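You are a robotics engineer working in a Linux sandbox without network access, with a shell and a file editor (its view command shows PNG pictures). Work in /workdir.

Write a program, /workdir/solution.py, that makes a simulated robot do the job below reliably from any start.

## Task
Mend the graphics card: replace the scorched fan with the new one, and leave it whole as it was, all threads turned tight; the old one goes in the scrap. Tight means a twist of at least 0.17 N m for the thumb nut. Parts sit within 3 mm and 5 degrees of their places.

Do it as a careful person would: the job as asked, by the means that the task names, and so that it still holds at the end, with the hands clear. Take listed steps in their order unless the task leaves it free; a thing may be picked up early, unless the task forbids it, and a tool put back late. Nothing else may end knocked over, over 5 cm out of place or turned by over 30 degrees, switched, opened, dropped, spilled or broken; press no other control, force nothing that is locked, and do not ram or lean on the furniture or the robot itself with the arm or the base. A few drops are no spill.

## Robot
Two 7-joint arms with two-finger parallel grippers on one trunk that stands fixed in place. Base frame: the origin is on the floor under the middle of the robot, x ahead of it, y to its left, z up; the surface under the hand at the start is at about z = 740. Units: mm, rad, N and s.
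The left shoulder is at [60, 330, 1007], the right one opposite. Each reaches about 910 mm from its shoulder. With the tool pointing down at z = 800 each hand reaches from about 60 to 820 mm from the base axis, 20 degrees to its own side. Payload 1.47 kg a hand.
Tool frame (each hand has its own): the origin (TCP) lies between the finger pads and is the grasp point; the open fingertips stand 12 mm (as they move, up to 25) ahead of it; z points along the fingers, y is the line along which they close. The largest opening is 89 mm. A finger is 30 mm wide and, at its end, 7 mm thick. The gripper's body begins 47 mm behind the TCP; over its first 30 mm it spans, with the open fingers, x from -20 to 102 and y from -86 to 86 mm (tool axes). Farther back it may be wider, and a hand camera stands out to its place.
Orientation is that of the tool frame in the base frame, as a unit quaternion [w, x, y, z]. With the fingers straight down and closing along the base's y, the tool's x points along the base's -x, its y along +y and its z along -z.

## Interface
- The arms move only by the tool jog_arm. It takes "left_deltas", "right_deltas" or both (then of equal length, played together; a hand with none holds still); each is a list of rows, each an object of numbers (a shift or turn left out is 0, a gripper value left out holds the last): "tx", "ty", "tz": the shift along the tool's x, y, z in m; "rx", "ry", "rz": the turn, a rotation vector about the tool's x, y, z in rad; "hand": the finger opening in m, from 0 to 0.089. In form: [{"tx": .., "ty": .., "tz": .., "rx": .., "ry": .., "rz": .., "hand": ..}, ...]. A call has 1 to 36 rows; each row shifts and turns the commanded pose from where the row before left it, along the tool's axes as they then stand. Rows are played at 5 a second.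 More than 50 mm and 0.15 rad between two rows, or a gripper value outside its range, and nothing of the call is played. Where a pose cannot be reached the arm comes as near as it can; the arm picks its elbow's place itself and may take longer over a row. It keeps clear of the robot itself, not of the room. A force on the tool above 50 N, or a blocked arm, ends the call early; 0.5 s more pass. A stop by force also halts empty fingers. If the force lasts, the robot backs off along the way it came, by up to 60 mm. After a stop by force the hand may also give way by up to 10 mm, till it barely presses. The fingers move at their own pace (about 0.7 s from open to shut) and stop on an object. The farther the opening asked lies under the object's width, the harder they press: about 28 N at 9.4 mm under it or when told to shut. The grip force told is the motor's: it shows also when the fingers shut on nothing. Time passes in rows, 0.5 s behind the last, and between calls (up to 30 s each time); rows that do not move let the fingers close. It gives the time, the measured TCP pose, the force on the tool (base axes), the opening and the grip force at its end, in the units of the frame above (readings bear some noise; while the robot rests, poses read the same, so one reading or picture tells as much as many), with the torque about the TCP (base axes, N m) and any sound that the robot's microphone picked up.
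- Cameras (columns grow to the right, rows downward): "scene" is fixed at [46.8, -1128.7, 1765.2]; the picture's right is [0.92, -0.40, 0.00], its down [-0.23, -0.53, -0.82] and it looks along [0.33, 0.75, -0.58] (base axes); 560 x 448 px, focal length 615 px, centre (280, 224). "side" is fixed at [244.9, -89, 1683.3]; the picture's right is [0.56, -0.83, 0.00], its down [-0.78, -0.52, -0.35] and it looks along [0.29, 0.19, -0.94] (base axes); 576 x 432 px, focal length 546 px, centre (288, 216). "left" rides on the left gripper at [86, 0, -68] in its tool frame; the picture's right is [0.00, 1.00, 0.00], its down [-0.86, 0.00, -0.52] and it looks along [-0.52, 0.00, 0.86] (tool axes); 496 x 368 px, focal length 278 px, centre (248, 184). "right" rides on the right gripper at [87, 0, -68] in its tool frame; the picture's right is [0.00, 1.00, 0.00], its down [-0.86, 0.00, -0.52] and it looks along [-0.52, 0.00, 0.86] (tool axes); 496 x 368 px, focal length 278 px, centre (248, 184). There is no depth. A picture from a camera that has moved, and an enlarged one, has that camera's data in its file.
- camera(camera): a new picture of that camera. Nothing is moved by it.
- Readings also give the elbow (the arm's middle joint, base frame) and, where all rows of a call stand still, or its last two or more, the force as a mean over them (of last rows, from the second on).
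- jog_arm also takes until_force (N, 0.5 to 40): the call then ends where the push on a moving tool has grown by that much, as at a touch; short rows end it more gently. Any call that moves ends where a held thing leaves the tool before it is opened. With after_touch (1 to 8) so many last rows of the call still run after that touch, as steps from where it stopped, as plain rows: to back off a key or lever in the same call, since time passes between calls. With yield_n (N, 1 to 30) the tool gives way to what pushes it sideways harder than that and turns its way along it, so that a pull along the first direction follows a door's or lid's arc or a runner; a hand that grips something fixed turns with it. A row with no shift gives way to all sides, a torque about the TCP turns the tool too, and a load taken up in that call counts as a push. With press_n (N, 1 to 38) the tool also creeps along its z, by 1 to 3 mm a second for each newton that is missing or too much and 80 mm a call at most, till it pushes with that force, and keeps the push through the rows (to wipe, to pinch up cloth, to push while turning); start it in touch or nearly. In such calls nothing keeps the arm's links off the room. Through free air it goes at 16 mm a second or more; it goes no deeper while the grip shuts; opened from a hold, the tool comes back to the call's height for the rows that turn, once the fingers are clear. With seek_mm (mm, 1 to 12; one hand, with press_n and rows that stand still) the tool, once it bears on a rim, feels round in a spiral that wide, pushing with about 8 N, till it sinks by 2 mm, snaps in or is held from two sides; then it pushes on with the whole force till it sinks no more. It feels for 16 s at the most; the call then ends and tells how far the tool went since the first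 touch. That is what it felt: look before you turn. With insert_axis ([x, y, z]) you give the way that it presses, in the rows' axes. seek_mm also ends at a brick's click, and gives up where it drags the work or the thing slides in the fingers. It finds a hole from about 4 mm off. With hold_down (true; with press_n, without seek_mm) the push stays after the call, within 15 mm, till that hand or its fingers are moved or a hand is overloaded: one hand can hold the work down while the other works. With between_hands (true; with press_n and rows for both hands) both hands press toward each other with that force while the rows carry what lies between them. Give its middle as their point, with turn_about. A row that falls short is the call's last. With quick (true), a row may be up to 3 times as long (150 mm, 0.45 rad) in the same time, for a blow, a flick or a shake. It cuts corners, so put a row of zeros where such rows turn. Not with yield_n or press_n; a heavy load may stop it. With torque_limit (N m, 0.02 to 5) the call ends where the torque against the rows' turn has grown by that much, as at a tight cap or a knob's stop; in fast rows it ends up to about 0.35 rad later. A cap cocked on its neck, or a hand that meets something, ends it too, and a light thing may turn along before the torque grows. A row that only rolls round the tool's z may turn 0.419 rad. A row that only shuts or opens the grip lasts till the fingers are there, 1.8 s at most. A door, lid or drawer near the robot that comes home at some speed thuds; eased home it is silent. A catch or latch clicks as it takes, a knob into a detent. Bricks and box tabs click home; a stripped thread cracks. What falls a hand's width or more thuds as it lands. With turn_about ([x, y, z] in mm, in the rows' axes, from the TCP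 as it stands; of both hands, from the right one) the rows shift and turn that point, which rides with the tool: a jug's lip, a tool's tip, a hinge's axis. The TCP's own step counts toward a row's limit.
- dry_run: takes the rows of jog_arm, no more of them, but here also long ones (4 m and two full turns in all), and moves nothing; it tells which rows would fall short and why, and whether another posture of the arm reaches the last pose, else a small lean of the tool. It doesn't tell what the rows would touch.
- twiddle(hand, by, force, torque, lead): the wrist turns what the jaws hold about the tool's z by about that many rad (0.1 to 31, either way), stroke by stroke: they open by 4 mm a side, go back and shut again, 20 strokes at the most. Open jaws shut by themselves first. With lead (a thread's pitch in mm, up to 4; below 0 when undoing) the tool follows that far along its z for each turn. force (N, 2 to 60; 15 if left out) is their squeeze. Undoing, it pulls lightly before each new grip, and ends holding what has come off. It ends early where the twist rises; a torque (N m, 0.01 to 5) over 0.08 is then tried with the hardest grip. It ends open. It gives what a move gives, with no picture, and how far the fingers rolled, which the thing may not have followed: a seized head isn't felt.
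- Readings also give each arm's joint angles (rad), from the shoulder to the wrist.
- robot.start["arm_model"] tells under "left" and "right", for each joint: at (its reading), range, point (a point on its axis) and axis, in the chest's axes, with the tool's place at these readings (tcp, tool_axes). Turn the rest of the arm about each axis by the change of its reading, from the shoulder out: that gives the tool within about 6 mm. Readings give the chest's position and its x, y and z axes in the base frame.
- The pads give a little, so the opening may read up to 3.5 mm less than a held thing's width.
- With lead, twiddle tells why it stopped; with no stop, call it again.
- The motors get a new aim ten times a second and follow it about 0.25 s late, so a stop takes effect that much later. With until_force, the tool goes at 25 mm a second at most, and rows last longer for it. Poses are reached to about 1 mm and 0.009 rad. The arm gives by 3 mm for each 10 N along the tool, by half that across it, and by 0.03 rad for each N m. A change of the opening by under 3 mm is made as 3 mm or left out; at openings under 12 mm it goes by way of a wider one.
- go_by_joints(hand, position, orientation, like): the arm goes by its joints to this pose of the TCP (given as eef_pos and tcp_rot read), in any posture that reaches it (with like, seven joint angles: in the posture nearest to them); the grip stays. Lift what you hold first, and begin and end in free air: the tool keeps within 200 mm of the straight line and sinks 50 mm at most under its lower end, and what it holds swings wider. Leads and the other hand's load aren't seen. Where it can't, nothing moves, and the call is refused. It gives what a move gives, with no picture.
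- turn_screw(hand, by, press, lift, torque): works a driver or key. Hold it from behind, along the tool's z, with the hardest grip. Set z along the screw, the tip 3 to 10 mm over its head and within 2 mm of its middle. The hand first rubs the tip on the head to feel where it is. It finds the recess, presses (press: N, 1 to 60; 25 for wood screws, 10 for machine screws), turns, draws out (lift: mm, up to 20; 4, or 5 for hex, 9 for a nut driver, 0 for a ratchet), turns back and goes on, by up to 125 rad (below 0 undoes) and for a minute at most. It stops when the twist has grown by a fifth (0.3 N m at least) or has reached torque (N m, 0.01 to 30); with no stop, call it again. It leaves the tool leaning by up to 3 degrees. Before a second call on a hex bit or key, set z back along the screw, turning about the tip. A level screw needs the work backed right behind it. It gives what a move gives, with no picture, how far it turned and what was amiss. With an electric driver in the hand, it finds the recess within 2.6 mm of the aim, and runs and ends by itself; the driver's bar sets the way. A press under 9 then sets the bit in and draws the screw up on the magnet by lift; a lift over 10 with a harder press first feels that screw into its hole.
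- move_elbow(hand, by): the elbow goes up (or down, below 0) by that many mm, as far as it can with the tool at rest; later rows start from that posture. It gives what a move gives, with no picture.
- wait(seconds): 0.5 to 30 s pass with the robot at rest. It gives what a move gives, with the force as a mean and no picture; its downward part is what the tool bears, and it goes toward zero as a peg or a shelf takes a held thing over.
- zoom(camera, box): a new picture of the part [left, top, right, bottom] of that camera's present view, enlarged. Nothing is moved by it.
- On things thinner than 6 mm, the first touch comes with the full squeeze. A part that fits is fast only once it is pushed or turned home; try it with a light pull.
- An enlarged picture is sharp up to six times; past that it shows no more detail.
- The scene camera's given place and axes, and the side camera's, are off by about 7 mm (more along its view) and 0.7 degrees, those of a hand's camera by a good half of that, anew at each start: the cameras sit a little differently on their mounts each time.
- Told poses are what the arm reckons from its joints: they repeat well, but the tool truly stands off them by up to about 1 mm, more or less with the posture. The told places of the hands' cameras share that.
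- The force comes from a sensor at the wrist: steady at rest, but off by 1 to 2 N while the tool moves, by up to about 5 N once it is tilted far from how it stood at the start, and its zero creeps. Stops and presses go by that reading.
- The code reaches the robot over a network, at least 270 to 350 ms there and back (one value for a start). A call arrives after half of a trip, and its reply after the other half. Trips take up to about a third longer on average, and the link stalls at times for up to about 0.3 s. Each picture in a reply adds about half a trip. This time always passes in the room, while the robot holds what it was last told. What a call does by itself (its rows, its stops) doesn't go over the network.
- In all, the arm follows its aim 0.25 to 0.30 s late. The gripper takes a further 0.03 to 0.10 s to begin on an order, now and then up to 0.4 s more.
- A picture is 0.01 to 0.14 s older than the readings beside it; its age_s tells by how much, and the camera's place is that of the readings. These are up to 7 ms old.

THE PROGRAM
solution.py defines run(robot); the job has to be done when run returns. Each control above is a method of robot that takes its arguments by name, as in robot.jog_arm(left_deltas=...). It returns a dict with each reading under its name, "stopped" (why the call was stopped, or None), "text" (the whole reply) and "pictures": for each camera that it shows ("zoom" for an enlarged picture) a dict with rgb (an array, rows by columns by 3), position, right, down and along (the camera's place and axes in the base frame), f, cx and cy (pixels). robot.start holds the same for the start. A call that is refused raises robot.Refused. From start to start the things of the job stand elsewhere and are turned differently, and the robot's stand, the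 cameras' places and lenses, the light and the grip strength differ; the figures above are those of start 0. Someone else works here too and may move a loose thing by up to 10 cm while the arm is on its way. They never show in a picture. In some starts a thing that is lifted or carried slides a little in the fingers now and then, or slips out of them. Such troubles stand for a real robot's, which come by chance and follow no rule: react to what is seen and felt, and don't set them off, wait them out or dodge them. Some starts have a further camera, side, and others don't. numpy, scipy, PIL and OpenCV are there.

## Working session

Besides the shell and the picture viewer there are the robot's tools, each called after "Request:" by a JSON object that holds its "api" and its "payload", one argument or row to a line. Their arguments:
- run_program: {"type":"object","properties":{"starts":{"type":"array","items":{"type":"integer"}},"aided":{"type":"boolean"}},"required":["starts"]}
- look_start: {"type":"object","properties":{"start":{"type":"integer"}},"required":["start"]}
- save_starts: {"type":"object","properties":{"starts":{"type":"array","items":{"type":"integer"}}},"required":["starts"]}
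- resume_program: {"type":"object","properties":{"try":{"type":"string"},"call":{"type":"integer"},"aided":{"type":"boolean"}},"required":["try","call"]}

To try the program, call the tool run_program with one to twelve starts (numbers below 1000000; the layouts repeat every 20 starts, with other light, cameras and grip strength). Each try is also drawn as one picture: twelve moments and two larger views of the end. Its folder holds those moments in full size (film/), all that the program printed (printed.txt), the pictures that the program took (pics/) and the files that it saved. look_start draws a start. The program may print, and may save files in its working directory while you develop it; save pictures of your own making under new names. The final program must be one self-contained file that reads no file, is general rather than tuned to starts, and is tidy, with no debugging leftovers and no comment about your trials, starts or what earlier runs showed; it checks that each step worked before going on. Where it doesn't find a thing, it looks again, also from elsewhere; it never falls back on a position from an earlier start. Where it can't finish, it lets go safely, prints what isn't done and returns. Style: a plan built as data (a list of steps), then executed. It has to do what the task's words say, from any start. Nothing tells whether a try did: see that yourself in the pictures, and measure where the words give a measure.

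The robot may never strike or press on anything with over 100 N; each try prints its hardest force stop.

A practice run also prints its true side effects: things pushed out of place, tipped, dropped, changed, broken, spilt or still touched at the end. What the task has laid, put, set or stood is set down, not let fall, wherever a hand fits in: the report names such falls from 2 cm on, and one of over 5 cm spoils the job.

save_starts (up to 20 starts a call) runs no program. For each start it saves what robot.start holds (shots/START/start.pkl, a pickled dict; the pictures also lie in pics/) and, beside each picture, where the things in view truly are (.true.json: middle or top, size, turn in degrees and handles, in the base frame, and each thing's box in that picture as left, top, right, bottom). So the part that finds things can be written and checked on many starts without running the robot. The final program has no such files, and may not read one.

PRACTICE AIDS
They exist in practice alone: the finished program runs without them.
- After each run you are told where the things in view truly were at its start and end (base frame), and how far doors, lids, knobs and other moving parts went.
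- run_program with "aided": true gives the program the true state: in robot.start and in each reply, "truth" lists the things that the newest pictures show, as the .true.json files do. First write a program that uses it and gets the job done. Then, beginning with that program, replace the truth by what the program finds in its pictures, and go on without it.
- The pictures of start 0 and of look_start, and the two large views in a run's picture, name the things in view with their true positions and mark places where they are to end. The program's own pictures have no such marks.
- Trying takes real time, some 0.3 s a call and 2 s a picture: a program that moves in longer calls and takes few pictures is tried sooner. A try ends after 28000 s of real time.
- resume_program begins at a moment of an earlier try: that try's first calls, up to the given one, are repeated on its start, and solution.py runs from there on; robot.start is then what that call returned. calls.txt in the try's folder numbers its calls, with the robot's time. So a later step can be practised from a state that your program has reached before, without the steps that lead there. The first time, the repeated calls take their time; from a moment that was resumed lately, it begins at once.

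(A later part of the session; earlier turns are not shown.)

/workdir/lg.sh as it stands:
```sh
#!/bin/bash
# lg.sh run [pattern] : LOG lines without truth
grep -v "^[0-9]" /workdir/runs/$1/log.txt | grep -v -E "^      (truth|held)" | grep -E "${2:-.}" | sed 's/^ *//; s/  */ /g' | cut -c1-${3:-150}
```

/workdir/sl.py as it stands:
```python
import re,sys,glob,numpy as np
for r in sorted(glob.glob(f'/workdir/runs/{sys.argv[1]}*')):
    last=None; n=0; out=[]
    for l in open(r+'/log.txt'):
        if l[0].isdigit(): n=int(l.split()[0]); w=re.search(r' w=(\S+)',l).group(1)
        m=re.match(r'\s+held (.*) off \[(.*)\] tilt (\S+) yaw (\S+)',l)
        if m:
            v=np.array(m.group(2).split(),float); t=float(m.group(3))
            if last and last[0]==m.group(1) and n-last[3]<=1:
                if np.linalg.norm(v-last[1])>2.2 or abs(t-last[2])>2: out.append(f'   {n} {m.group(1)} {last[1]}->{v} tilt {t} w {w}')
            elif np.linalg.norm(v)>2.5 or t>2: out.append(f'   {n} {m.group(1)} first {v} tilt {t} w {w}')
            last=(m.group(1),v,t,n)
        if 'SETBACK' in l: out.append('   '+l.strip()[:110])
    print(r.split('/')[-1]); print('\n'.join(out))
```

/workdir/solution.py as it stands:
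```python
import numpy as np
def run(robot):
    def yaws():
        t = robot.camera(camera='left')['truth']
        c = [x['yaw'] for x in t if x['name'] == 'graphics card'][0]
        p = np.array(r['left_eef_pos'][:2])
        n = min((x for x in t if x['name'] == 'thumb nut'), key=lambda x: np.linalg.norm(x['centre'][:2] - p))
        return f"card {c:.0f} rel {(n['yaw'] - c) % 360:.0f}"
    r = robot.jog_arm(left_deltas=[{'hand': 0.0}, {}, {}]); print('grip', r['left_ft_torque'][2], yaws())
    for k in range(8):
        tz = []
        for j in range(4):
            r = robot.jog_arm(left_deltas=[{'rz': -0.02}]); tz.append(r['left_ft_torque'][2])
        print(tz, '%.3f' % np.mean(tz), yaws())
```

Request:
{"api": "resume_program", "payload": {
  "try": "028_start59",
  "call": 47,
  "aided": true
}}

```text
start 59: the program ran to its end; ended at 125 s after 42 calls; force stops 0; side effects: gpu nut0 is still touched; picture: runs/034_start59/film.png
truly, at the start (base frame, mm): graphics card middle [591.0, 185.0, 769.0], turned -131.0 degrees; fan shroud middle [592.0, 183.0, 784.0], turned -131.0 degrees; fan middle [714.0, 385.0, 750.0], turned -84.0 degrees; fan middle [561.0, 147.0, 778.0], turned -131.0 degrees; thumb nut middle [561.0, 210.0, 794.0], turned -131.0 degrees; thumb nut middle [624.0, 155.0, 794.0], turned -131.0 degrees; scorched fan middle [623.0, 218.0, 778.0], turned -131.0 degrees; scrap top [660.0, -47.0, 744.0], turned 70.0 degrees; scrap tray middle [660.0, -47.0, 750.0], turned -110.0 degrees; key switch middle [620.0, -215.0, 748.0], turned -90.0 degrees; key switch middle [670.0, -215.0, 748.0], turned -90.0 degrees; key switch middle [620.0, -265.0, 748.0], turned -90.0 degrees; key switch middle [720.0, -215.0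, 748.0], turned -90.0 degrees; key switch middle [670.0, -265.0, 748.0], turned -90.0 degrees; keypad circuit board middle [530.0, -315.0, 763.0], turned -90.0 degrees; key switch middle [720.0, -265.0, 748.0], turned -90.0 degrees
truly, at the end (base frame, mm): graphics card middle [592.0, 185.0, 769.0], turned -131.0 degrees; fan shroud middle [593.0, 183.0, 784.0], turned -131.0 degrees; fan middle [714.0, 385.0, 750.0], turned -84.0 degrees; fan middle [561.0, 147.0, 778.0], turned -131.0 degrees; thumb nut middle [561.0, 211.0, 794.0], turned -93.0 degrees; thumb nut middle [624.0, 155.0, 794.0], turned -131.0 degrees; scorched fan middle [624.0, 218.0, 778.0], turned -131.0 degrees; scrap top [660.0, -47.0, 744.0], turned 70.0 degrees; scrap tray middle [660.0, -47.0, 750.0], turned -110.0 degrees; keypad circuit board middle [530.0, -315.0, 763.0], turned -90.0 degrees; switch plate middle [530.0, -485.0, 756.0], turned -90.0 degrees; plate rest middle [530.0, -485.0, 747.0], turned -90.0 degrees; key switch middle [620.0, -265.0, 748.0], turned -90.0 degrees; key switch middle [620.0, -215.0, 748.0], turned -90.0 degrees; leaflet middle [983.0, 130.0, 873.0], turned -100.0 degrees; key switch middle [670.0, -265.0, 748.0], turned -90.0 degrees
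grip -0.05 card -131 rel 0
[-0.07, -0.09, -0.03, -0.04] -0.058 card -131 rel 5
[-0.04, -0.02, -0.04, -0.05] -0.038 card -131 rel 9
[-0.04, -0.05, -0.01, -0.04] -0.035 card -131 rel 14
[-0.05, -0.04, -0.01, -0.03] -0.033 card -131 rel 19
[-0.01, -0.03, 0.0, -0.03] -0.018 card -131 rel 24
[-0.01, 0.01, -0.03, -0.03] -0.015 card -131 rel 29
[-0.03, -0.04, -0.01, 0.0] -0.020 card -131 rel 33
[-0.01, -0.03, 0.0, -0.03] -0.018 card -131 rel 38
```

Request:
{"api": "resume_program", "payload": {
  "try": "028_start59",
  "call": 344,
  "aided": true
}}

```text
start 59: the program ran to its end; ended at 1064 s after 42 calls; force stops 0; side effects: gpu nut1 is still touched; picture: runs/035_start59/film.png
truly, at the start (base frame, mm): graphics card middle [591.0, 185.0, 769.0], turned -131.0 degrees; fan shroud middle [592.0, 183.0, 784.0], turned -131.0 degrees; fan middle [714.0, 385.0, 750.0], turned -84.0 degrees; fan middle [561.0, 147.0, 778.0], turned -131.0 degrees; thumb nut middle [561.0, 210.0, 794.0], turned -131.0 degrees; thumb nut middle [624.0, 155.0, 794.0], turned -131.0 degrees; scorched fan middle [623.0, 218.0, 778.0], turned -131.0 degrees; scrap top [660.0, -47.0, 744.0], turned 70.0 degrees; scrap tray middle [660.0, -47.0, 750.0], turned -110.0 degrees; key switch middle [620.0, -215.0, 748.0], turned -90.0 degrees; key switch middle [670.0, -215.0, 748.0], turned -90.0 degrees; key switch middle [620.0, -265.0, 748.0], turned -90.0 degrees; key switch middle [720.0, -215.0, 748.0], turned -90.0 degrees; key switch middle [670.0, -265.0, 748.0], turned -90.0 degrees; keypad circuit board middle [530.0, -315.0, 763.0], turned -90.0 degrees; key switch middle [720.0, -265.0, 748.0], turned -90.0 degrees
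truly, at the end (base frame, mm): graphics card middle [593.0, 188.0, 769.0], turned -130.0 degrees; fan shroud middle [594.0, 188.0, 784.0], turned -130.0 degrees; fan middle [624.0, 223.0, 778.0], turned -126.0 degrees; fan middle [564.0, 151.0, 778.0], turned -130.0 degrees; thumb nut middle [562.0, 214.0, 794.0], turned -24.0 degrees; thumb nut middle [626.0, 159.0, 794.0], turned 9.0 degrees; scorched fan middle [662.0, -46.0, 754.0], turned -151.0 degrees; scrap top [660.0, -47.0, 744.0], turned 70.0 degrees; scrap tray middle [660.0, -47.0, 750.0], turned -110.0 degrees; keypad circuit board middle [530.0, -315.0, 763.0], turned -90.0 degrees; leaflet middle [983.0, 130.0, 873.0], turned -100.0 degrees; switch plate middle [530.0, -485.0, 756.0], turned -90.0 degrees; plate rest middle [530.0, -485.0, 747.0], turned -90.0 degrees; key switch middle [620.0, -215.0, 748.0], turned -90.0 degrees; key switch middle [670.0, -215.0, 748.0], turned -90.0 degrees; key switch middle [720.0, -215.0, 748.0], turned -90.0 degrees
grip 0.03 card -130 rel 103
[-0.25, -0.3, -0.29, -0.27] -0.278 card -130 rel 106
[-0.19, -0.26, -0.24, -0.15] -0.210 card -130 rel 111
[-0.23, -0.21, -0.15, -0.19] -0.195 card -130 rel 116
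[-0.14, -0.11, -0.13, -0.12] -0.125 card -130 rel 120
[-0.12, -0.11, -0.06, -0.11] -0.100 card -130 rel 125
[-0.06, -0.07, -0.07, -0.05] -0.062 card -130 rel 129
[-0.1, -0.05, -0.09, -0.06] -0.075 card -130 rel 134
[-0.05, -0.05, -0.04, -0.04] -0.045 card -130 rel 139
```

```bash
cd /workdir/dev && python3 build.py
```

```text
built 1441 lines
```

Request:
{"api": "run_program", "payload": {
  "starts": [56,60,61,62,63,64,65,66,67,68,69,70],
  "aided": true
}}

```text
start 56: the program ran to its end; ended at 1015 s after 358 calls; force stops 0; side effects: none; picture: runs/036_start56/film.png
truly, at the start (base frame, mm): graphics card middle [433.0, 198.0, 769.0], turned -92.0 degrees; fan shroud middle [435.0, 197.0, 784.0], turned -92.0 degrees; fan middle [593.0, 220.0, 750.0], turned -111.0 degrees; fan middle [433.0, 150.0, 778.0], turned -92.0 degrees; thumb nut middle [393.0, 199.0, 794.0], turned -92.0 degrees; thumb nut middle [477.0, 195.0, 794.0], turned -92.0 degrees; scorched fan middle [437.0, 244.0, 778.0], turned -92.0 degrees; scrap top [622.0, 58.0, 744.0], turned 142.0 degrees; key switch middle [520.0, -115.0, 748.0], turned -90.0 degrees; key switch middle [570.0, -115.0, 748.0], turned -90.0 degrees; key switch middle [520.0, -165.0, 748.0], turned -90.0 degrees; scrap tray middle [622.0, 58.0, 750.0], turned -38.0 degrees; key switch middle [570.0, -165.0, 748.0], turned -90.0 degrees; key switch middle [620.0, -115.0, 748.0], turned -90.0 degrees; keypad circuit board middle [430.0, -215.0, 763.0], turned -90.0 degrees; key switch middle [620.0, -165.0, 748.0], turned -90.0 degrees
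truly, at the end (base frame, mm): graphics card middle [367.0, 181.0, 769.0], turned 34.0 degrees; fan shroud middle [366.0, 184.0, 784.0], turned 36.0 degrees; fan middle [328.0, 157.0, 778.0], turned 21.0 degrees; fan middle [406.0, 210.0, 778.0], turned 36.0 degrees; thumb nut middle [391.0, 149.0, 794.0], turned 122.0 degrees; thumb nut middle [411.0, 15.0, 748.0], turned 60.0 degrees; scorched fan middle [622.0, 58.0, 754.0], turned -106.0 degrees; scrap top [622.0, 58.0, 744.0], turned 142.0 degrees; switch plate middle [430.0, -385.0, 756.0], turned -90.0 degrees; plate rest middle [430.0, -385.0, 747.0], turned -90.0 degrees; keypad circuit board middle [430.0, -215.0, 763.0], turned -90.0 degrees; macro pad case middle [572.0, -300.0, 750.0], turned -90.0 degrees; key switch middle [520.0, -165.0, 748.0], turned -90.0 degrees; scrap tray middle [622.0, 58.0, 750.0], turned -38.0 degrees; key switch middle [570.0, -165.0, 748.0], turned -90.0 degrees; key switch middle [520.0, -115.0, 748.0], turned -90.0 degrees
While trying to put the shroud back: the arm was stopped: stopped (left hand): the held thing left the tool; the commanded pose is now the measured one.
While trying to screw the near thumb nut tight: the near nut is not in the fingers.
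While trying to screw the near thumb nut tight: the near nut is not in the fingers.
While trying to screw the near thumb nut tight: the near nut is not in the fingers.
While trying to screw the near thumb nut tight: the near nut is not in the fingers.
Not done: screw the near thumb nut tight; screw the far thumb nut tight; see that the scorched fan still lies in the scrap; take the hand away.

start 60: the program ran to its end; ended at 1051 s after 349 calls; force stops 0; side effects: none; picture: runs/036_start60/film.png
truly, at the start (base frame, mm): graphics card middle [506.0, 137.0, 769.0], turned -100.0 degrees; fan shroud middle [508.0, 136.0, 784.0], turned -100.0 degrees; fan middle [545.0, 372.0, 750.0], turned 153.0 degrees; fan middle [499.0, 89.0, 778.0], turned -100.0 degrees; thumb nut middle [466.0, 143.0, 794.0], turned -100.0 degrees; thumb nut middle [549.0, 128.0, 794.0], turned -100.0 degrees; scorched fan middle [516.0, 182.0, 778.0], turned -100.0 degrees; scrap top [550.0, -98.0, 744.0], turned 108.0 degrees; scrap tray middle [550.0, -98.0, 750.0], turned -72.0 degrees; key switch middle [470.0, -215.0, 748.0], turned -90.0 degrees; key switch middle [520.0, -215.0, 748.0], turned -90.0 degrees; key switch middle [470.0, -265.0, 748.0], turned -90.0 degrees; key switch middle [570.0, -215.0, 748.0], turned -90.0 degrees; key switch middle [520.0, -265.0, 748.0], turned -90.0 degrees; keypad circuit board middle [380.0, -315.0, 763.0], turned -90.0 degrees; key switch middle [570.0, -265.0, 748.0], turned -90.0 degrees
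truly, at the end (base frame, mm): graphics card middle [502.0, 138.0, 769.0], turned -99.0 degrees; fan shroud middle [504.0, 137.0, 784.0], turned -100.0 degrees; fan middle [512.0, 183.0, 778.0], turned 141.0 degrees; fan middle [497.0, 90.0, 778.0], turned -99.0 degrees; thumb nut middle [463.0, 143.0, 794.0], turned 5.0 degrees; thumb nut middle [546.0, 130.0, 794.0], turned 0.0 degrees; scorched fan middle [552.0, -98.0, 754.0], turned -123.0 degrees; scrap top [550.0, -98.0, 744.0], turned 108.0 degrees; keypad circuit board middle [380.0, -315.0, 763.0], turned -90.0 degrees; key switch middle [470.0, -265.0, 748.0], turned -90.0 degrees; switch plate middle [380.0, -485.0, 756.0], turned -90.0 degrees; key switch middle [470.0, -215.0, 748.0], turned -90.0 degrees; key switch middle [520.0, -265.0, 748.0], turned -90.0 degrees; macro pad case middle [523.0, -400.0, 750.0], turned -90.0 degrees; plate rest middle [380.0, -485.0, 747.0], turned -90.0 degrees; key switch middle [520.0, -215.0, 748.0], turned -90.0 degrees
While trying to fit the new fan: the new fan is not in the fingers.
Done: the new fan is in, both nuts are tight and the scorched fan is in the scrap.

start 61: the program ran to its end; ended at 1041 s after 347 calls; force stops 0; side effects: none; picture: runs/036_start61/film.png
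truly, at the start (base frame, mm): graphics card middle [554.0, 207.0, 769.0], turned -91.0 degrees; fan shroud middle [556.0, 206.0, 784.0], turned -91.0 degrees; fan middle [566.0, 420.0, 750.0], turned -20.0 degrees; fan middle [554.0, 159.0, 778.0], turned -91.0 degrees; thumb nut middle [514.0, 207.0, 794.0], turned -91.0 degrees; thumb nut middle [598.0, 205.0, 794.0], turned -91.0 degrees; scorched fan middle [557.0, 253.0, 778.0], turned -91.0 degrees; scrap top [544.0, -13.0, 744.0], turned 77.0 degrees; scrap tray middle [544.0, -13.0, 750.0], turned -103.0 degrees; key switch middle [570.0, -115.0, 748.0], turned -90.0 degrees; key switch middle [620.0, -115.0, 748.0], turned -90.0 degrees; key switch middle [570.0, -165.0, 748.0], turned -90.0 degrees; key switch middle [670.0, -115.0, 748.0], turned -90.0 degrees; key switch middle [620.0, -165.0, 748.0], turned -90.0 degrees; keypad circuit board middle [480.0, -215.0, 763.0], turned -90.0 degrees; board rest middle [480.0, -215.0, 747.0], turned -90.0 degrees
truly, at the end (base frame, mm): graphics card middle [550.0, 209.0, 769.0], turned -90.0 degrees; fan shroud middle [553.0, 208.0, 784.0], turned -90.0 degrees; fan middle [553.0, 255.0, 778.0], turned -39.0 degrees; fan middle [552.0, 161.0, 778.0], turned -91.0 degrees; thumb nut middle [510.0, 208.0, 794.0], turned 19.0 degrees; thumb nut middle [594.0, 207.0, 794.0], turned 18.0 degrees; scorched fan middle [547.0, -13.0, 754.0], turned -117.0 degrees; scrap top [544.0, -13.0, 744.0], turned 77.0 degrees; switch plate middle [480.0, -385.0, 756.0], turned -90.0 degrees; plate rest middle [480.0, -385.0, 747.0], turned -90.0 degrees; keypad circuit board middle [480.0, -215.0, 763.0], turned -90.0 degrees; board rest middle [480.0, -215.0, 747.0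], turned -90.0 degrees; macro pad case middle [622.0, -300.0, 750.0], turned -90.0 degrees; key switch middle [570.0, -165.0, 748.0], turned -90.0 degrees; key switch middle [570.0, -115.0, 748.0], turned -90.0 degrees; scrap tray middle [544.0, -13.0, 750.0], turned -103.0 degrees
Done: the new fan is in, both nuts are tight and the scorched fan is in the scrap.

start 62: the program ran to its end; ended at 1023 s after 347 calls; force stops 0; side effects: none; picture: runs/036_start62/film.png
truly, at the start (base frame, mm): graphics card middle [633.0, 116.0, 769.0], turned -87.0 degrees; fan shroud middle [635.0, 116.0, 784.0], turned -87.0 degrees; fan middle [603.0, 348.0, 750.0], turned 166.0 degrees; fan middle [638.0, 69.0, 778.0], turned -87.0 degrees; thumb nut middle [593.0, 113.0, 794.0], turned -87.0 degrees; thumb nut middle [677.0, 118.0, 794.0], turned -87.0 degrees; scorched fan middle [633.0, 162.0, 778.0], turned -87.0 degrees; scrap top [485.0, -19.0, 744.0], turned 86.0 degrees; scrap tray middle [485.0, -19.0, 750.0], turned -94.0 degrees; key switch middle [520.0, -215.0, 748.0], turned -90.0 degrees; keypad circuit board middle [430.0, -315.0, 763.0], turned -90.0 degrees; key switch middle [520.0, -265.0, 748.0], turned -90.0 degrees; key switch middle [570.0, -215.0, 748.0], turned -90.0 degrees; key switch middle [570.0, -265.0, 748.0], turned -90.0 degrees; key switch middle [620.0, -215.0, 748.0], turned -90.0 degrees; key switch middle [620.0, -265.0, 748.0], turned -90.0 degrees
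truly, at the end (base frame, mm): graphics card middle [631.0, 115.0, 769.0], turned -87.0 degrees; fan shroud middle [633.0, 114.0, 784.0], turned -87.0 degrees; fan middle [631.0, 161.0, 778.0], turned 149.0 degrees; fan middle [636.0, 67.0, 778.0], turned -87.0 degrees; thumb nut middle [591.0, 111.0, 794.0], turned 21.0 degrees; thumb nut middle [675.0, 116.0, 794.0], turned 21.0 degrees; scorched fan middle [486.0, -18.0, 754.0], turned -110.0 degrees; scrap top [485.0, -19.0, 744.0], turned 86.0 degrees; keypad circuit board middle [430.0, -315.0, 763.0], turned -90.0 degrees; switch plate middle [430.0, -485.0, 756.0], turned -90.0 degrees; key switch middle [520.0, -265.0, 748.0], turned -90.0 degrees; plate rest middle [430.0, -485.0, 747.0], turned -90.0 degrees; key switch middle [520.0, -215.0, 748.0], turned -90.0 degrees; key switch middle [570.0, -265.0, 748.0], turned -90.0 degrees; macro pad case middle [572.0, -400.0, 750.0], turned -90.0 degrees; key switch middle [570.0, -215.0, 748.0], turned -90.0 degrees
While trying to fit the new fan: the new fan is not in the fingers.
Done: the new fan is in, both nuts are tight and the scorched fan is in the scrap.

start 63: the program ran to its end; ended at 1190 s after 430 calls; force stops 0; side effects: none; picture: runs/036_start63/film.png
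truly, at the start (base frame, mm): graphics card middle [694.0, 130.0, 769.0], turned -100.0 degrees; fan shroud middle [696.0, 129.0, 784.0], turned -100.0 degrees; fan middle [599.0, 337.0, 750.0], turned -174.0 degrees; fan middle [688.0, 82.0, 778.0], turned -100.0 degrees; thumb nut middle [655.0, 136.0, 794.0], turned -100.0 degrees; thumb nut middle [738.0, 122.0, 794.0], turned -100.0 degrees; scorched fan middle [704.0, 175.0, 778.0], turned -100.0 degrees; scrap top [593.0, -96.0, 744.0], turned 60.0 degrees; scrap tray middle [593.0, -96.0, 750.0], turned -120.0 degrees; key switch middle [620.0, -215.0, 748.0], turned -90.0 degrees; keypad circuit board middle [530.0, -315.0, 763.0], turned -90.0 degrees; key switch middle [620.0, -265.0, 748.0], turned -90.0 degrees; key switch middle [670.0, -215.0, 748.0], turned -90.0 degrees; key switch middle [670.0, -265.0, 748.0], turned -90.0 degrees; key switch middle [720.0, -215.0, 748.0], turned -90.0 degrees; key switch middle [720.0, -265.0, 748.0], turned -90.0 degrees
truly, at the end (base frame, mm): graphics card middle [683.0, 134.0, 769.0], turned -99.0 degrees; fan shroud middle [685.0, 133.0, 784.0], turned -100.0 degrees; fan middle [692.0, 180.0, 778.0], turned 172.0 degrees; fan middle [677.0, 87.0, 778.0], turned -100.0 degrees; thumb nut middle [643.0, 140.0, 794.0], turned 8.0 degrees; thumb nut middle [726.0, 126.0, 794.0], turned 9.0 degrees; scorched fan middle [595.0, -96.0, 754.0], turned -130.0 degrees; scrap top [593.0, -96.0, 744.0], turned 60.0 degrees; keypad circuit board middle [530.0, -315.0, 763.0], turned -90.0 degrees; switch plate middle [530.0, -485.0, 756.0], turned -90.0 degrees; plate rest middle [530.0, -485.0, 747.0], turned -90.0 degrees; key switch middle [620.0, -265.0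, 748.0], turned -90.0 degrees; key switch middle [620.0, -215.0, 748.0], turned -90.0 degrees; key switch middle [670.0, -265.0, 748.0], turned -90.0 degrees; macro pad case middle [673.0, -400.0, 750.0], turned -90.0 degrees; key switch middle [670.0, -215.0, 748.0], turned -90.0 degrees
While trying to take off the far thumb nut: the far nut is not in the fingers.
While trying to take off the far thumb nut: the far nut is not in the fingers.
While trying to screw the far thumb nut tight: the far nut slid in the fingers.
Done: the new fan is in, both nuts are tight and the scorched fan is in the scrap.

start 64: the program ran to its end; ended at 1000 s after 329 calls; force stops 0; side effects: none; picture: runs/036_start64/film.png
truly, at the start (base frame, mm): graphics card middle [511.0, 137.0, 769.0], turned -60.0 degrees; fan shroud middle [513.0, 137.0, 784.0], turned -60.0 degrees; fan middle [554.0, 378.0, 750.0], turned 144.0 degrees; fan middle [537.0, 96.0, 778.0], turned -60.0 degrees; thumb nut middle [477.0, 116.0, 794.0], turned -60.0 degrees; thumb nut middle [550.0, 158.0, 794.0], turned -60.0 degrees; scorched fan middle [490.0, 178.0, 778.0], turned -60.0 degrees; scrap top [599.0, -94.0, 744.0], turned 100.0 degrees; scrap tray middle [599.0, -94.0, 750.0], turned -80.0 degrees; key switch middle [520.0, -215.0, 748.0], turned -90.0 degrees; key switch middle [570.0, -215.0, 748.0], turned -90.0 degrees; key switch middle [520.0, -265.0, 748.0], turned -90.0 degrees; key switch middle [620.0, -215.0, 748.0], turned -90.0 degrees; key switch middle [570.0, -265.0, 748.0], turned -90.0 degrees; key switch middle [620.0, -265.0, 748.0], turned -90.0 degrees; keypad circuit board middle [430.0, -315.0, 763.0], turned -90.0 degrees
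truly, at the end (base frame, mm): graphics card middle [509.0, 136.0, 769.0], turned -60.0 degrees; fan shroud middle [510.0, 137.0, 784.0], turned -59.0 degrees; fan middle [487.0, 177.0, 778.0], turned 118.0 degrees; fan middle [535.0, 96.0, 778.0], turned -60.0 degrees; thumb nut middle [474.0, 115.0, 794.0], turned 48.0 degrees; thumb nut middle [547.0, 158.0, 794.0], turned 49.0 degrees; scorched fan middle [600.0, -94.0, 754.0], turned -78.0 degrees; scrap top [599.0, -94.0, 744.0], turned 100.0 degrees; keypad circuit board middle [430.0, -315.0, 763.0], turned -90.0 degrees; switch plate middle [430.0, -485.0, 756.0], turned -90.0 degrees; key switch middle [520.0, -265.0, 748.0], turned -90.0 degrees; plate rest middle [430.0, -485.0, 747.0], turned -90.0 degrees; key switch middle [520.0, -215.0, 748.0], turned -90.0 degrees; key switch middle [570.0, -265.0, 748.0], turned -90.0 degrees; macro pad case middle [573.0, -400.0, 750.0], turned -90.0 degrees; key switch middle [570.0, -215.0, 748.0], turned -90.0 degrees
Done: the new fan is in, both nuts are tight and the scorched fan is in the scrap.

start 65: the program ran to its end; ended at 987 s after 336 calls; force stops 0; side effects: none; picture: runs/036_start65/film.png
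truly, at the start (base frame, mm): graphics card middle [577.0, 175.0, 769.0], turned -111.0 degrees; fan shroud middle [578.0, 173.0, 784.0], turned -111.0 degrees; fan middle [783.0, 117.0, 750.0], turned 103.0 degrees; fan middle [561.0, 129.0, 778.0], turned -111.0 degrees; thumb nut middle [539.0, 188.0, 794.0], turned -111.0 degrees; thumb nut middle [617.0, 158.0, 794.0], turned -111.0 degrees; scorched fan middle [595.0, 217.0, 778.0], turned -111.0 degrees; scrap top [606.0, -54.0, 744.0], turned 69.0 degrees; scrap tray middle [606.0, -54.0, 750.0], turned -111.0 degrees; key switch middle [620.0, -215.0, 748.0], turned -90.0 degrees; keypad circuit board middle [530.0, -315.0, 763.0], turned -90.0 degrees; key switch middle [620.0, -265.0, 748.0], turned -90.0 degrees; key switch middle [670.0, -215.0, 748.0], turned -90.0 degrees; key switch middle [670.0, -265.0, 748.0], turned -90.0 degrees; key switch middle [720.0, -215.0, 748.0], turned -90.0 degrees; key switch middle [720.0, -265.0, 748.0], turned -90.0 degrees
truly, at the end (base frame, mm): graphics card middle [574.0, 178.0, 769.0], turned -110.0 degrees; fan shroud middle [575.0, 177.0, 784.0], turned -110.0 degrees; fan middle [591.0, 221.0, 778.0], turned 108.0 degrees; fan middle [560.0, 132.0, 778.0], turned -110.0 degrees; thumb nut middle [536.0, 191.0, 794.0], turned -2.0 degrees; thumb nut middle [615.0, 162.0, 794.0], turned -2.0 degrees; scorched fan middle [607.0, -54.0, 754.0], turned -133.0 degrees; scrap top [606.0, -54.0, 744.0], turned 69.0 degrees; keypad circuit board middle [530.0, -315.0, 763.0], turned -90.0 degrees; switch plate middle [530.0, -485.0, 756.0], turned -90.0 degrees; plate rest middle [530.0, -485.0, 747.0], turned -90.0 degrees; key switch middle [620.0,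 -265.0, 748.0], turned -90.0 degrees; key switch middle [620.0, -215.0, 748.0], turned -90.0 degrees; key switch middle [670.0, -265.0, 748.0], turned -90.0 degrees; macro pad case middle [672.0, -400.0, 750.0], turned -90.0 degrees; key switch middle [670.0, -215.0, 748.0], turned -90.0 degrees
Done: the new fan is in, both nuts are tight and the scorched fan is in the scrap.

start 66: the program ran to its end; ended at 990 s after 336 calls; force stops 0; side effects: none; picture: runs/036_start66/film.png
truly, at the start (base frame, mm): graphics card middle [418.0, 194.0, 769.0], turned -95.0 degrees; fan shroud middle [420.0, 193.0, 784.0], turned -95.0 degrees; fan middle [570.0, 193.0, 750.0], turned 118.0 degrees; fan middle [416.0, 146.0, 778.0], turned -95.0 degrees; thumb nut middle [379.0, 197.0, 794.0], turned -95.0 degrees; thumb nut middle [462.0, 189.0, 794.0], turned -95.0 degrees; scorched fan middle [425.0, 240.0, 778.0], turned -95.0 degrees; scrap top [490.0, -62.0, 744.0], turned 108.0 degrees; scrap tray middle [490.0, -62.0, 750.0], turned -72.0 degrees; key switch middle [470.0, -215.0, 748.0], turned -90.0 degrees; key switch middle [520.0, -215.0, 748.0], turned -90.0 degrees; key switch middle [420.0, -215.0, 748.0], turned -90.0 degrees; gold knob middle [575.0, -240.0, 748.0], turned -90.0 degrees; key switch middle [470.0, -265.0, 748.0], turned -90.0 degrees; key switch middle [520.0, -265.0, 748.0], turned -90.0 degrees; leaflet middle [753.0, 175.0, 873.0], turned -90.0 degrees
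truly, at the end (base frame, mm): graphics card middle [416.0, 192.0, 769.0], turned -95.0 degrees; fan shroud middle [418.0, 190.0, 784.0], turned -95.0 degrees; fan middle [422.0, 238.0, 778.0], turned 108.0 degrees; fan middle [414.0, 144.0, 778.0], turned -96.0 degrees; thumb nut middle [376.0, 195.0, 794.0], turned 13.0 degrees; thumb nut middle [460.0, 187.0, 794.0], turned 12.0 degrees; scorched fan middle [492.0, -62.0, 754.0], turned -124.0 degrees; scrap top [490.0, -62.0, 744.0], turned 108.0 degrees; keypad circuit board middle [330.0, -315.0, 763.0], turned -90.0 degrees; key switch middle [420.0, -265.0, 748.0], turned -90.0 degrees; macro pad case middle [472.0, -400.0, 750.0], turned -90.0 degrees; key switch middle [470.0, -265.0, 748.0], turned -90.0 degrees; key switch middle [420.0, -215.0, 748.0], turned -90.0 degrees; switch plate middle [330.0, -485.0, 756.0], turned -90.0 degrees; key switch middle [470.0, -215.0, 748.0], turned -90.0 degrees; leaflet middle [753.0, 175.0, 873.0], turned -90.0 degrees
Done: the new fan is in, both nuts are tight and the scorched fan is in the scrap.

start 67: the program ran to its end; ended at 995 s after 333 calls; force stops 0; side effects: none; picture: runs/036_start67/film.png
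truly, at the start (base frame, mm): graphics card middle [612.0, 174.0, 769.0], turned -55.0 degrees; fan shroud middle [614.0, 175.0, 784.0], turned -55.0 degrees; fan middle [720.0, 385.0, 750.0], turned 15.0 degrees; fan middle [641.0, 136.0, 778.0], turned -55.0 degrees; thumb nut middle [579.0, 150.0, 794.0], turned -55.0 degrees; thumb nut middle [648.0, 199.0, 794.0], turned -55.0 degrees; scorched fan middle [586.0, 213.0, 778.0], turned -55.0 degrees; scrap top [563.0, -50.0, 744.0], turned 122.0 degrees; scrap tray middle [563.0, -50.0, 750.0], turned -58.0 degrees; key switch middle [570.0, -165.0, 748.0], turned -90.0 degrees; key switch middle [620.0, -165.0, 748.0], turned -90.0 degrees; key switch middle [570.0, -215.0, 748.0], turned -90.0 degrees; key switch middle [670.0, -165.0, 748.0], turned -90.0 degrees; key switch middle [620.0, -215.0, 748.0], turned -90.0 degrees; keypad circuit board middle [480.0, -265.0, 763.0], turned -90.0 degrees; key switch middle [670.0, -215.0, 748.0], turned -90.0 degrees
truly, at the end (base frame, mm): graphics card middle [610.0, 172.0, 769.0], turned -55.0 degrees; fan shroud middle [612.0, 172.0, 784.0], turned -55.0 degrees; fan middle [586.0, 211.0, 778.0], turned -3.0 degrees; fan middle [639.0, 134.0, 778.0], turned -55.0 degrees; thumb nut middle [578.0, 149.0, 794.0], turned 51.0 degrees; thumb nut middle [646.0, 197.0, 794.0], turned 52.0 degrees; scorched fan middle [566.0, -50.0, 754.0], turned -79.0 degrees; scrap top [563.0, -50.0, 744.0], turned 122.0 degrees; keypad circuit board middle [480.0, -265.0, 763.0], turned -90.0 degrees; switch plate middle [480.0, -435.0, 756.0], turned -90.0 degrees; plate rest middle [480.0, -435.0, 747.0], turned -90.0 degrees; key switch middle [570.0, -215.0, 748.0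], turned -90.0 degrees; macro pad case middle [622.0, -350.0, 750.0], turned -90.0 degrees; key switch middle [570.0, -165.0, 748.0], turned -90.0 degrees; key switch middle [620.0, -215.0, 748.0], turned -90.0 degrees; key switch middle [620.0, -165.0, 748.0], turned -90.0 degrees
Done: the new fan is in, both nuts are tight and the scorched fan is in the scrap.

start 68: the program ran to its end; ended at 1032 s after 343 calls; force stops 0; side effects: none; picture: runs/036_start68/film.png
truly, at the start (base frame, mm): graphics card middle [706.0, 128.0, 769.0], turned -90.0 degrees; fan shroud middle [708.0, 128.0, 784.0], turned -90.0 degrees; fan middle [556.0, 94.0, 750.0], turned 21.0 degrees; fan middle [708.0, 81.0, 778.0], turned -90.0 degrees; thumb nut middle [666.0, 127.0, 794.0], turned -90.0 degrees; thumb nut middle [750.0, 128.0, 794.0], turned -90.0 degrees; scorched fan middle [708.0, 175.0, 778.0], turned -90.0 degrees; scrap top [597.0, -125.0, 744.0], turned 86.0 degrees; key switch middle [570.0, -215.0, 748.0], turned -90.0 degrees; scrap tray middle [597.0, -125.0, 750.0], turned -94.0 degrees; keypad circuit board middle [480.0, -315.0, 763.0], turned -90.0 degrees; key switch middle [570.0, -265.0, 748.0], turned -90.0 degrees; key switch middle [620.0, -215.0, 748.0], turned -90.0 degrees; key switch middle [620.0, -265.0, 748.0], turned -90.0 degrees
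truly, at the end (base frame, mm): graphics card middle [687.0, 135.0, 769.0], turned -91.0 degrees; fan shroud middle [688.0, 134.0, 784.0], turned -92.0 degrees; fan middle [690.0, 181.0, 778.0], turned 33.0 degrees; fan middle [688.0, 87.0, 778.0], turned -92.0 degrees; thumb nut middle [647.0, 136.0, 794.0], turned 15.0 degrees; thumb nut middle [731.0, 133.0, 794.0], turned 13.0 degrees; scorched fan middle [598.0, -123.0, 754.0], turned -114.0 degrees; scrap top [597.0, -125.0, 744.0], turned 86.0 degrees; keypad circuit board middle [480.0, -315.0, 763.0], turned -90.0 degrees; switch plate middle [480.0, -485.0, 756.0], turned -90.0 degrees; plate rest middle [480.0, -485.0, 747.0], turned -90.0 degrees; key switch middle [570.0, -265.0, 748.0], turned -90.0 degrees; key switch middle [570.0, -215.0, 748.0], turned -90.0 degrees; key switch middle [620.0, -265.0, 748.0], turned -90.0 degrees; macro pad case middle [622.0, -400.0, 750.0], turned -90.0 degrees; key switch middle [620.0, -215.0, 748.0], turned -90.0 degrees
Done: the new fan is in, both nuts are tight and the scorched fan is in the scrap.

start 69: the program ran to its end; ended at 1021 s after 336 calls; force stops 0; side effects: none; picture: runs/036_start69/film.png
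truly, at the start (base frame, mm): graphics card middle [481.0, 117.0, 769.0], turned -85.0 degrees; fan shroud middle [483.0, 116.0, 784.0], turned -85.0 degrees; fan middle [628.0, 147.0, 750.0], turned 78.0 degrees; fan middle [487.0, 69.0, 778.0], turned -85.0 degrees; thumb nut middle [441.0, 112.0, 794.0], turned -85.0 degrees; thumb nut middle [525.0, 120.0, 794.0], turned -85.0 degrees; scorched fan middle [478.0, 163.0, 778.0], turned -85.0 degrees; scrap top [589.0, -103.0, 744.0], turned 112.0 degrees; scrap tray middle [589.0, -103.0, 750.0], turned -68.0 degrees; key switch middle [520.0, -215.0, 748.0], turned -90.0 degrees; key switch middle [570.0, -215.0, 748.0], turned -90.0 degrees; key switch middle [520.0, -265.0, 748.0], turned -90.0 degrees; key switch middle [620.0, -215.0, 748.0], turned -90.0 degrees; key switch middle [570.0, -265.0, 748.0], turned -90.0 degrees; keypad circuit board middle [430.0, -315.0, 763.0], turned -90.0 degrees; key switch middle [620.0, -265.0, 748.0], turned -90.0 degrees
truly, at the end (base frame, mm): graphics card middle [477.0, 119.0, 769.0], turned -84.0 degrees; fan shroud middle [479.0, 119.0, 784.0], turned -84.0 degrees; fan middle [474.0, 165.0, 778.0], turned 74.0 degrees; fan middle [484.0, 72.0, 778.0], turned -84.0 degrees; thumb nut middle [437.0, 114.0, 794.0], turned 20.0 degrees; thumb nut middle [521.0, 123.0, 794.0], turned 2.0 degrees; scorched fan middle [590.0, -103.0, 754.0], turned -102.0 degrees; scrap top [589.0, -103.0, 744.0], turned 112.0 degrees; keypad circuit board middle [430.0, -315.0, 763.0], turned -90.0 degrees; switch plate middle [430.0, -485.0, 756.0], turned -90.0 degrees; key switch middle [520.0, -265.0, 748.0], turned -90.0 degrees; plate rest middle [430.0, -485.0, 747.0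], turned -90.0 degrees; key switch middle [520.0, -215.0, 748.0], turned -90.0 degrees; key switch middle [570.0, -265.0, 748.0], turned -90.0 degrees; macro pad case middle [573.0, -400.0, 750.0], turned -90.0 degrees; key switch middle [570.0, -215.0, 748.0], turned -90.0 degrees
Done: the new fan is in, both nuts are tight and the scorched fan is in the scrap.

start 70: the program ran to its end; ended at 1086 s after 363 calls; force stops 0; side effects: none; picture: runs/036_start70/film.png
truly, at the start (base frame, mm): graphics card middle [708.0, 214.0, 769.0], turned -95.0 degrees; fan shroud middle [710.0, 213.0, 784.0], turned -95.0 degrees; fan middle [517.0, 219.0, 750.0], turned 129.0 degrees; fan middle [706.0, 166.0, 778.0], turned -95.0 degrees; thumb nut middle [668.0, 217.0, 794.0], turned -95.0 degrees; thumb nut middle [751.0, 210.0, 794.0], turned -95.0 degrees; scorched fan middle [714.0, 260.0, 778.0], turned -95.0 degrees; scrap top [541.0, -54.0, 744.0], turned 101.0 degrees; scrap tray middle [541.0, -54.0, 750.0], turned -79.0 degrees; keypad circuit board middle [480.0, -265.0, 763.0], turned -90.0 degrees; key switch middle [570.0, -165.0, 748.0], turned -90.0 degrees; key switch middle [570.0, -215.0, 748.0], turned -90.0 degrees; key switch middle [620.0, -165.0, 748.0], turned -90.0 degrees; key switch middle [620.0, -215.0, 748.0], turned -90.0 degrees; key switch middle [670.0, -165.0, 748.0], turned -90.0 degrees
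truly, at the end (base frame, mm): graphics card middle [708.0, 212.0, 769.0], turned -95.0 degrees; fan shroud middle [711.0, 211.0, 784.0], turned -95.0 degrees; fan middle [714.0, 258.0, 778.0], turned 136.0 degrees; fan middle [706.0, 164.0, 778.0], turned -95.0 degrees; thumb nut middle [668.0, 214.0, 794.0], turned 13.0 degrees; thumb nut middle [752.0, 208.0, 794.0], turned 8.0 degrees; scorched fan middle [542.0, -54.0, 754.0], turned -127.0 degrees; scrap top [541.0, -54.0, 744.0], turned 101.0 degrees; keypad circuit board middle [480.0, -265.0, 763.0], turned -90.0 degrees; switch plate middle [480.0, -435.0, 756.0], turned -90.0 degrees; plate rest middle [480.0, -435.0, 747.0], turned -90.0 degrees; key switch middle [570.0, -215.0, 748.0], turned -90.0 degrees; macro pad case middle [623.0, -350.0, 750.0], turned -90.0 degrees; key switch middle [570.0, -165.0, 748.0], turned -90.0 degrees; key switch middle [620.0, -215.0, 748.0], turned -90.0 degrees; key switch middle [620.0, -165.0, 748.0], turned -90.0 degrees
While trying to screw the far thumb nut tight: the far nut is not in the fingers.
Done: the new fan is in, both nuts are tight and the scorched fan is in the scrap.
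```

```bash
cd /workdir; python3 sl.py 036; ./lg.sh 036_start56 . 190 | sed -n '48,200p'
```

```text
036_start56
   169 new fan [ 0.8 -0.2 -0.3]->[-0.  -0.1  4. ] tilt 0.0 w 32.4
   175 new fan [0.9 0.4 4. ]->[ 1.   0.3 -1. ] tilt 0.0 w 32.4
   190 shroud [ 0.4 -0.2 -0.4]->[ 24.4 -12.3  52.8] tilt 22.0 w 0.0
   [190 552s] SETBACK the arm was stopped: stopped (left hand): the held thing left the tool; the commanded pose 
   191 shroud [ 24.4 -12.3  52.8]->[23.2 -9.5 52.6] tilt 22.0 w 0.0
   205 shroud first [ 0.3 -0.3 -0.2] tilt 22.0 w 12.7
   207 shroud [-0.5 -0.6 -0.5]->[ 0.1 -0.3 -0.8] tilt 11.0 w 12.7
   208 shroud [ 0.1 -0.3 -0.8]->[-0.6 -0.8  0. ] tilt 0.0 w 12.7
   [300 869s] SETBACK the near nut is not in the fingers
   [318 913s] SETBACK the near nut is not in the fingers
   [336 960s] SETBACK the near nut is not in the fingers
   [354 1007s] SETBACK the near nut is not in the fingers
036_start60
   [163 511s] SETBACK the new fan is not in the fingers
036_start61

036_start62
   76 near nut first [-2.5 -0.9 -0.4] tilt 0.0 w 22.4
   [163 502s] SETBACK the new fan is not in the fingers
   189 new fan [ 0.4  1.1 -0.2]->[ 0.8 -1.1 -0.8] tilt 0.0 w 32.8
036_start63
   86 near nut first [-2.2 -0.5 -1.1] tilt 0.0 w 22.4
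   131 far nut [ 0.9 -0.2 -0.8]->[ 0.1 -0.6 35.4] tilt 0.0 w 0.0
   [131 456s] SETBACK the far nut is not in the fingers
   [147 481s] SETBACK the far nut is not in the fingers
   205 new fan [ 0.9 -0.2 -1. ]->[ 0.6 -2.2 -2. ] tilt 0.0 w 32.8
   214 new fan [1.4 2.2 0.4]->[ 1.6 -0.4 -0.4] tilt 0.0 w 32.8
   240 shroud first [ 0.2 -0.6  6.1] tilt 0.0 w 12.8
   243 shroud [ 0.5 -0.9  5.3]->[ 0.2  0.1 -0. ] tilt 0.0 w 12.8
   339 far nut [-0.6 -1.4  0.3]->[-2.7 -1.2 -1. ] tilt 0.0 w 22.0
   [341 924s] SETBACK the far nut slid in the fingers
036_start64
   76 near nut first [-2.5 -1.1 -0.7] tilt 0.0 w 22.6
036_start65
   76 near nut first [-2.5 -0.2 -0.1] tilt 0.0 w 22.4
036_start66

036_start67

036_start68
   86 near nut first [-1.4 -0.2  2.5] tilt 2.0 w 22.4
   200 shroud [-0.8  0.7 -0.2]->[-0.2  1.3  5.3] tilt 0.0 w 12.8
   202 shroud [-0.2  1.3  4.3]->[-0.5  0.6  0.5] tilt 0.0 w 12.8
036_start69
   76 near nut first [-2.6 -0.7 -1. ] tilt 0.0 w 22.3
036_start70
   [272 810s] SETBACK the far nut is not in the fingers
[157 494s] spot tray [622. 58.] -38 0.93
[157 494s] fan in tray [2. 1. 4.] 0.82
[157 494s] STEP fit the new fan
[160 499s] measure new fan [592.95 220.75 739.6 ] -0.11 d [-0.3 0.51 0. ] 0.96 201
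[163 506s] hold new fan [-0.33 0.22 36.2 ] 32.4
[166 510s] in hand new fan level [-0.67 -0.1 36.3 ] [-0.31 0.35 -0.1 ] 0.68 116
[166 510s] in hand new fan loose [-0.71 -0.1 36.34] [ 0.2 0. -0. ] 0.68 117
[166 510s] measure card [432.78 198.73 739.6 ] -92.97 d [ 0.03 -0.15 0. ] 0.89 178
[167 510s] measure pin for the new fan [435.42 245.46 767.6 ] -6.93 d [ 0.2 -0.2 0. ] 1.0 68
[170 519s] probe new fan (0, 0) True 4.8 [0.02 0.35] [0.1, 0.2, 0.0]
[174 523s] in hand new fan level [-7.100e-01 -2.000e-02 4.132e+01] [-0.06 -0.06 -5.03] 0.65 115
[174 523s] in hand new fan loose [-6.80e-01 -2.00e-02 4.13e+01] [-0.1 -0. -0. ] 0.65 116
[174 523s] measure card [432.66 198.69 739.6 ] -92.86 d [-0.12 -0.04 0. ] 0.85 164
[175 523s] measure pin for the new fan [435.34 245.57 767.6 ] -6.95 d [ 0.34 -0.07 0. ] 1.0 68
[178 533s] probe new fan (0, 0) True -0.32 [0.05 0.06] [0.0, -0.1, 0.1]
[182 537s] measure card [432.73 198.76 739.6 ] -93.2 d [0.07 0.07 0. ] 0.9 325
[182 537s] measure new fan [435.21 245.86 767.16] -93.2 d [-0.15 0.18 -0.44] 0.88 159
[182 537s] seat new fan [-0.17 -0.16 -0.44] 0.2
[182 537s] STEP put the shroud back
[185 542s] measure shroud [536.23 388.87 739.6 ] -55.28 d [0.27 0.17 0. ] 0.99 118
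[188 548s] hold shroud [-2.70e-01 -3.00e-02 4.69e+01] 12.7
[190 552s] SETBACK the arm was stopped: stopped (left hand): the held thing left the tool; the commanded pose is now the measured one
[199 564s] inspect shroud [512. 332. 756.] [506.5 331.8 754.7] 19.8 0.95 flat 0.15 96 askew [508.7 332.3 758.9] 22.1 0.94 345
[204 579s] hold shroud [-0.46 0.21 46.98] 12.7
[210 594s] set down shroud [560. 388.] True -0.18
[219 607s] spot card [438. 202.] -92 0.93
[219 607s] spot tray [622. 58.] -38 0.99
[222 613s] measure shroud [559.95 387.99 739.6 ] -78.37 d [-0.23 0.36 0. ] 0.97 116
[225 620s] hold shroud [2.4e-01 3.0e-02 4.7e+01] 12.7
[228 625s] in hand shroud level [ 0.44 -0.11 47.25] [ 0.2 0.14 -0.25] 0.95 80
[228 625s] in hand shroud loose [ 1.400e-01 -4.000e-02 4.741e+01] [-0.4 0.1 -0. ] 0.99 83
[228 625s] measure card [432.68 198.89 739.6 ] -93.3 d [-5.32 -3.11 0. ] 0.78 146
[231 635s] probe shroud (0, 0) True 0.15 [-0.61 0.22] [0.1, 0.4, -0.2]
[235 639s] measure card [431.85 198.94 739.6 ] -93.4 d [-0.84 0.05 0. ] 0.97 116
[235 639s] measure shroud [431.8 198.99 765.51] -93.42 d [-0.05 0.05 -0.09] 0.98 117
[235 639s] seat shroud [-0.04 -0.05 -0.09] 0.18
[235 639s] STEP screw the near thumb nut tight
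[235 639s] card unease 0.0
[238 643s] measure near nut [543.48 148.77 739.6 ] -128.58 d [-0.69 0.47 0. ] 1.0 33
[241 650s] hold near nut [-0.11 0.09 28.7 ] 22.4
[245 656s] in hand near nut level [ 0.59 0.1 28.22] [0.66 0.23 0.48] 0.78 62
[245 656s] measure card [431.92 199.28 739.6 ] -93.35 d [0.07 0.34 0. ] 0.95 69
[246 656s] measure pin for the near nut [391.04 200.9 785.6 ] 20.37 d [ 1.05 -0.83 0. ] 1.0 85
[249 666s] probe near nut (0, 0) True 0.18 [-0.33 0.01] [-1.1, 0.2, 0.3]
[256 692s] pull 5.86 22.4 [-0.44 0.27 -1.9 ]
[285 818s] twiddle None -20.2 0.698 1 34.8
[291 840s] twiddle None -31.1 0.698 2 34.8
[297 864s] twiddle the grip shut on nothing 3.7 0.227 1 0.0
[300 869s] SETBACK the near nut is not in the fingers
[310 881s] spot card [440. 162.] -152 1.0
[310 881s] spot tray [622. 58.] -38 0.99
[310 881s] card unease 0.0
[313 888s] measure card [438.77 163.13 739.6 ] -152.08 d [-1.23 1.13 0. ] 0.93 71
[313 888s] measure near nut [419.77 201.31 785.6 ] -152.08 d [0.66 1.07 0. ] 1.0 33
[318 913s] SETBACK the near nut is not in the fingers
[328 926s] spot card [414. 132.] 160 0.99
[328 926s] spot tray [622. 58.] -38 1.0
[328 926s] card unease 0.0
[331 934s] measure card [413.97 133.1 739.6 ] 159.19 d [-0.03 1.1 0. ] 0.93 70
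[331 934s] measure near nut [430.1 172.52 785.6 ] 159.19 d [1.21 0.16 0. ] 1.0 33
[336 960s] SETBACK the near nut is not in the fingers
[346 974s] spot card [378. 132.] 108 1.0
[346 974s] spot tray [622. 58.] -38 1.0
[346 974s] card unease 0.0
[349 982s] measure card [376.21 132.24 739.6 ] 108.18 d [-1.79 0.24 0. ] 0.92 67
[349 982s] measure near nut [417.02 144.59 785.6 ] 108.18 d [ 0.91 -0.75 0. ] 1.0 34
[354 1007s] SETBACK the near nut is not in the fingers
```

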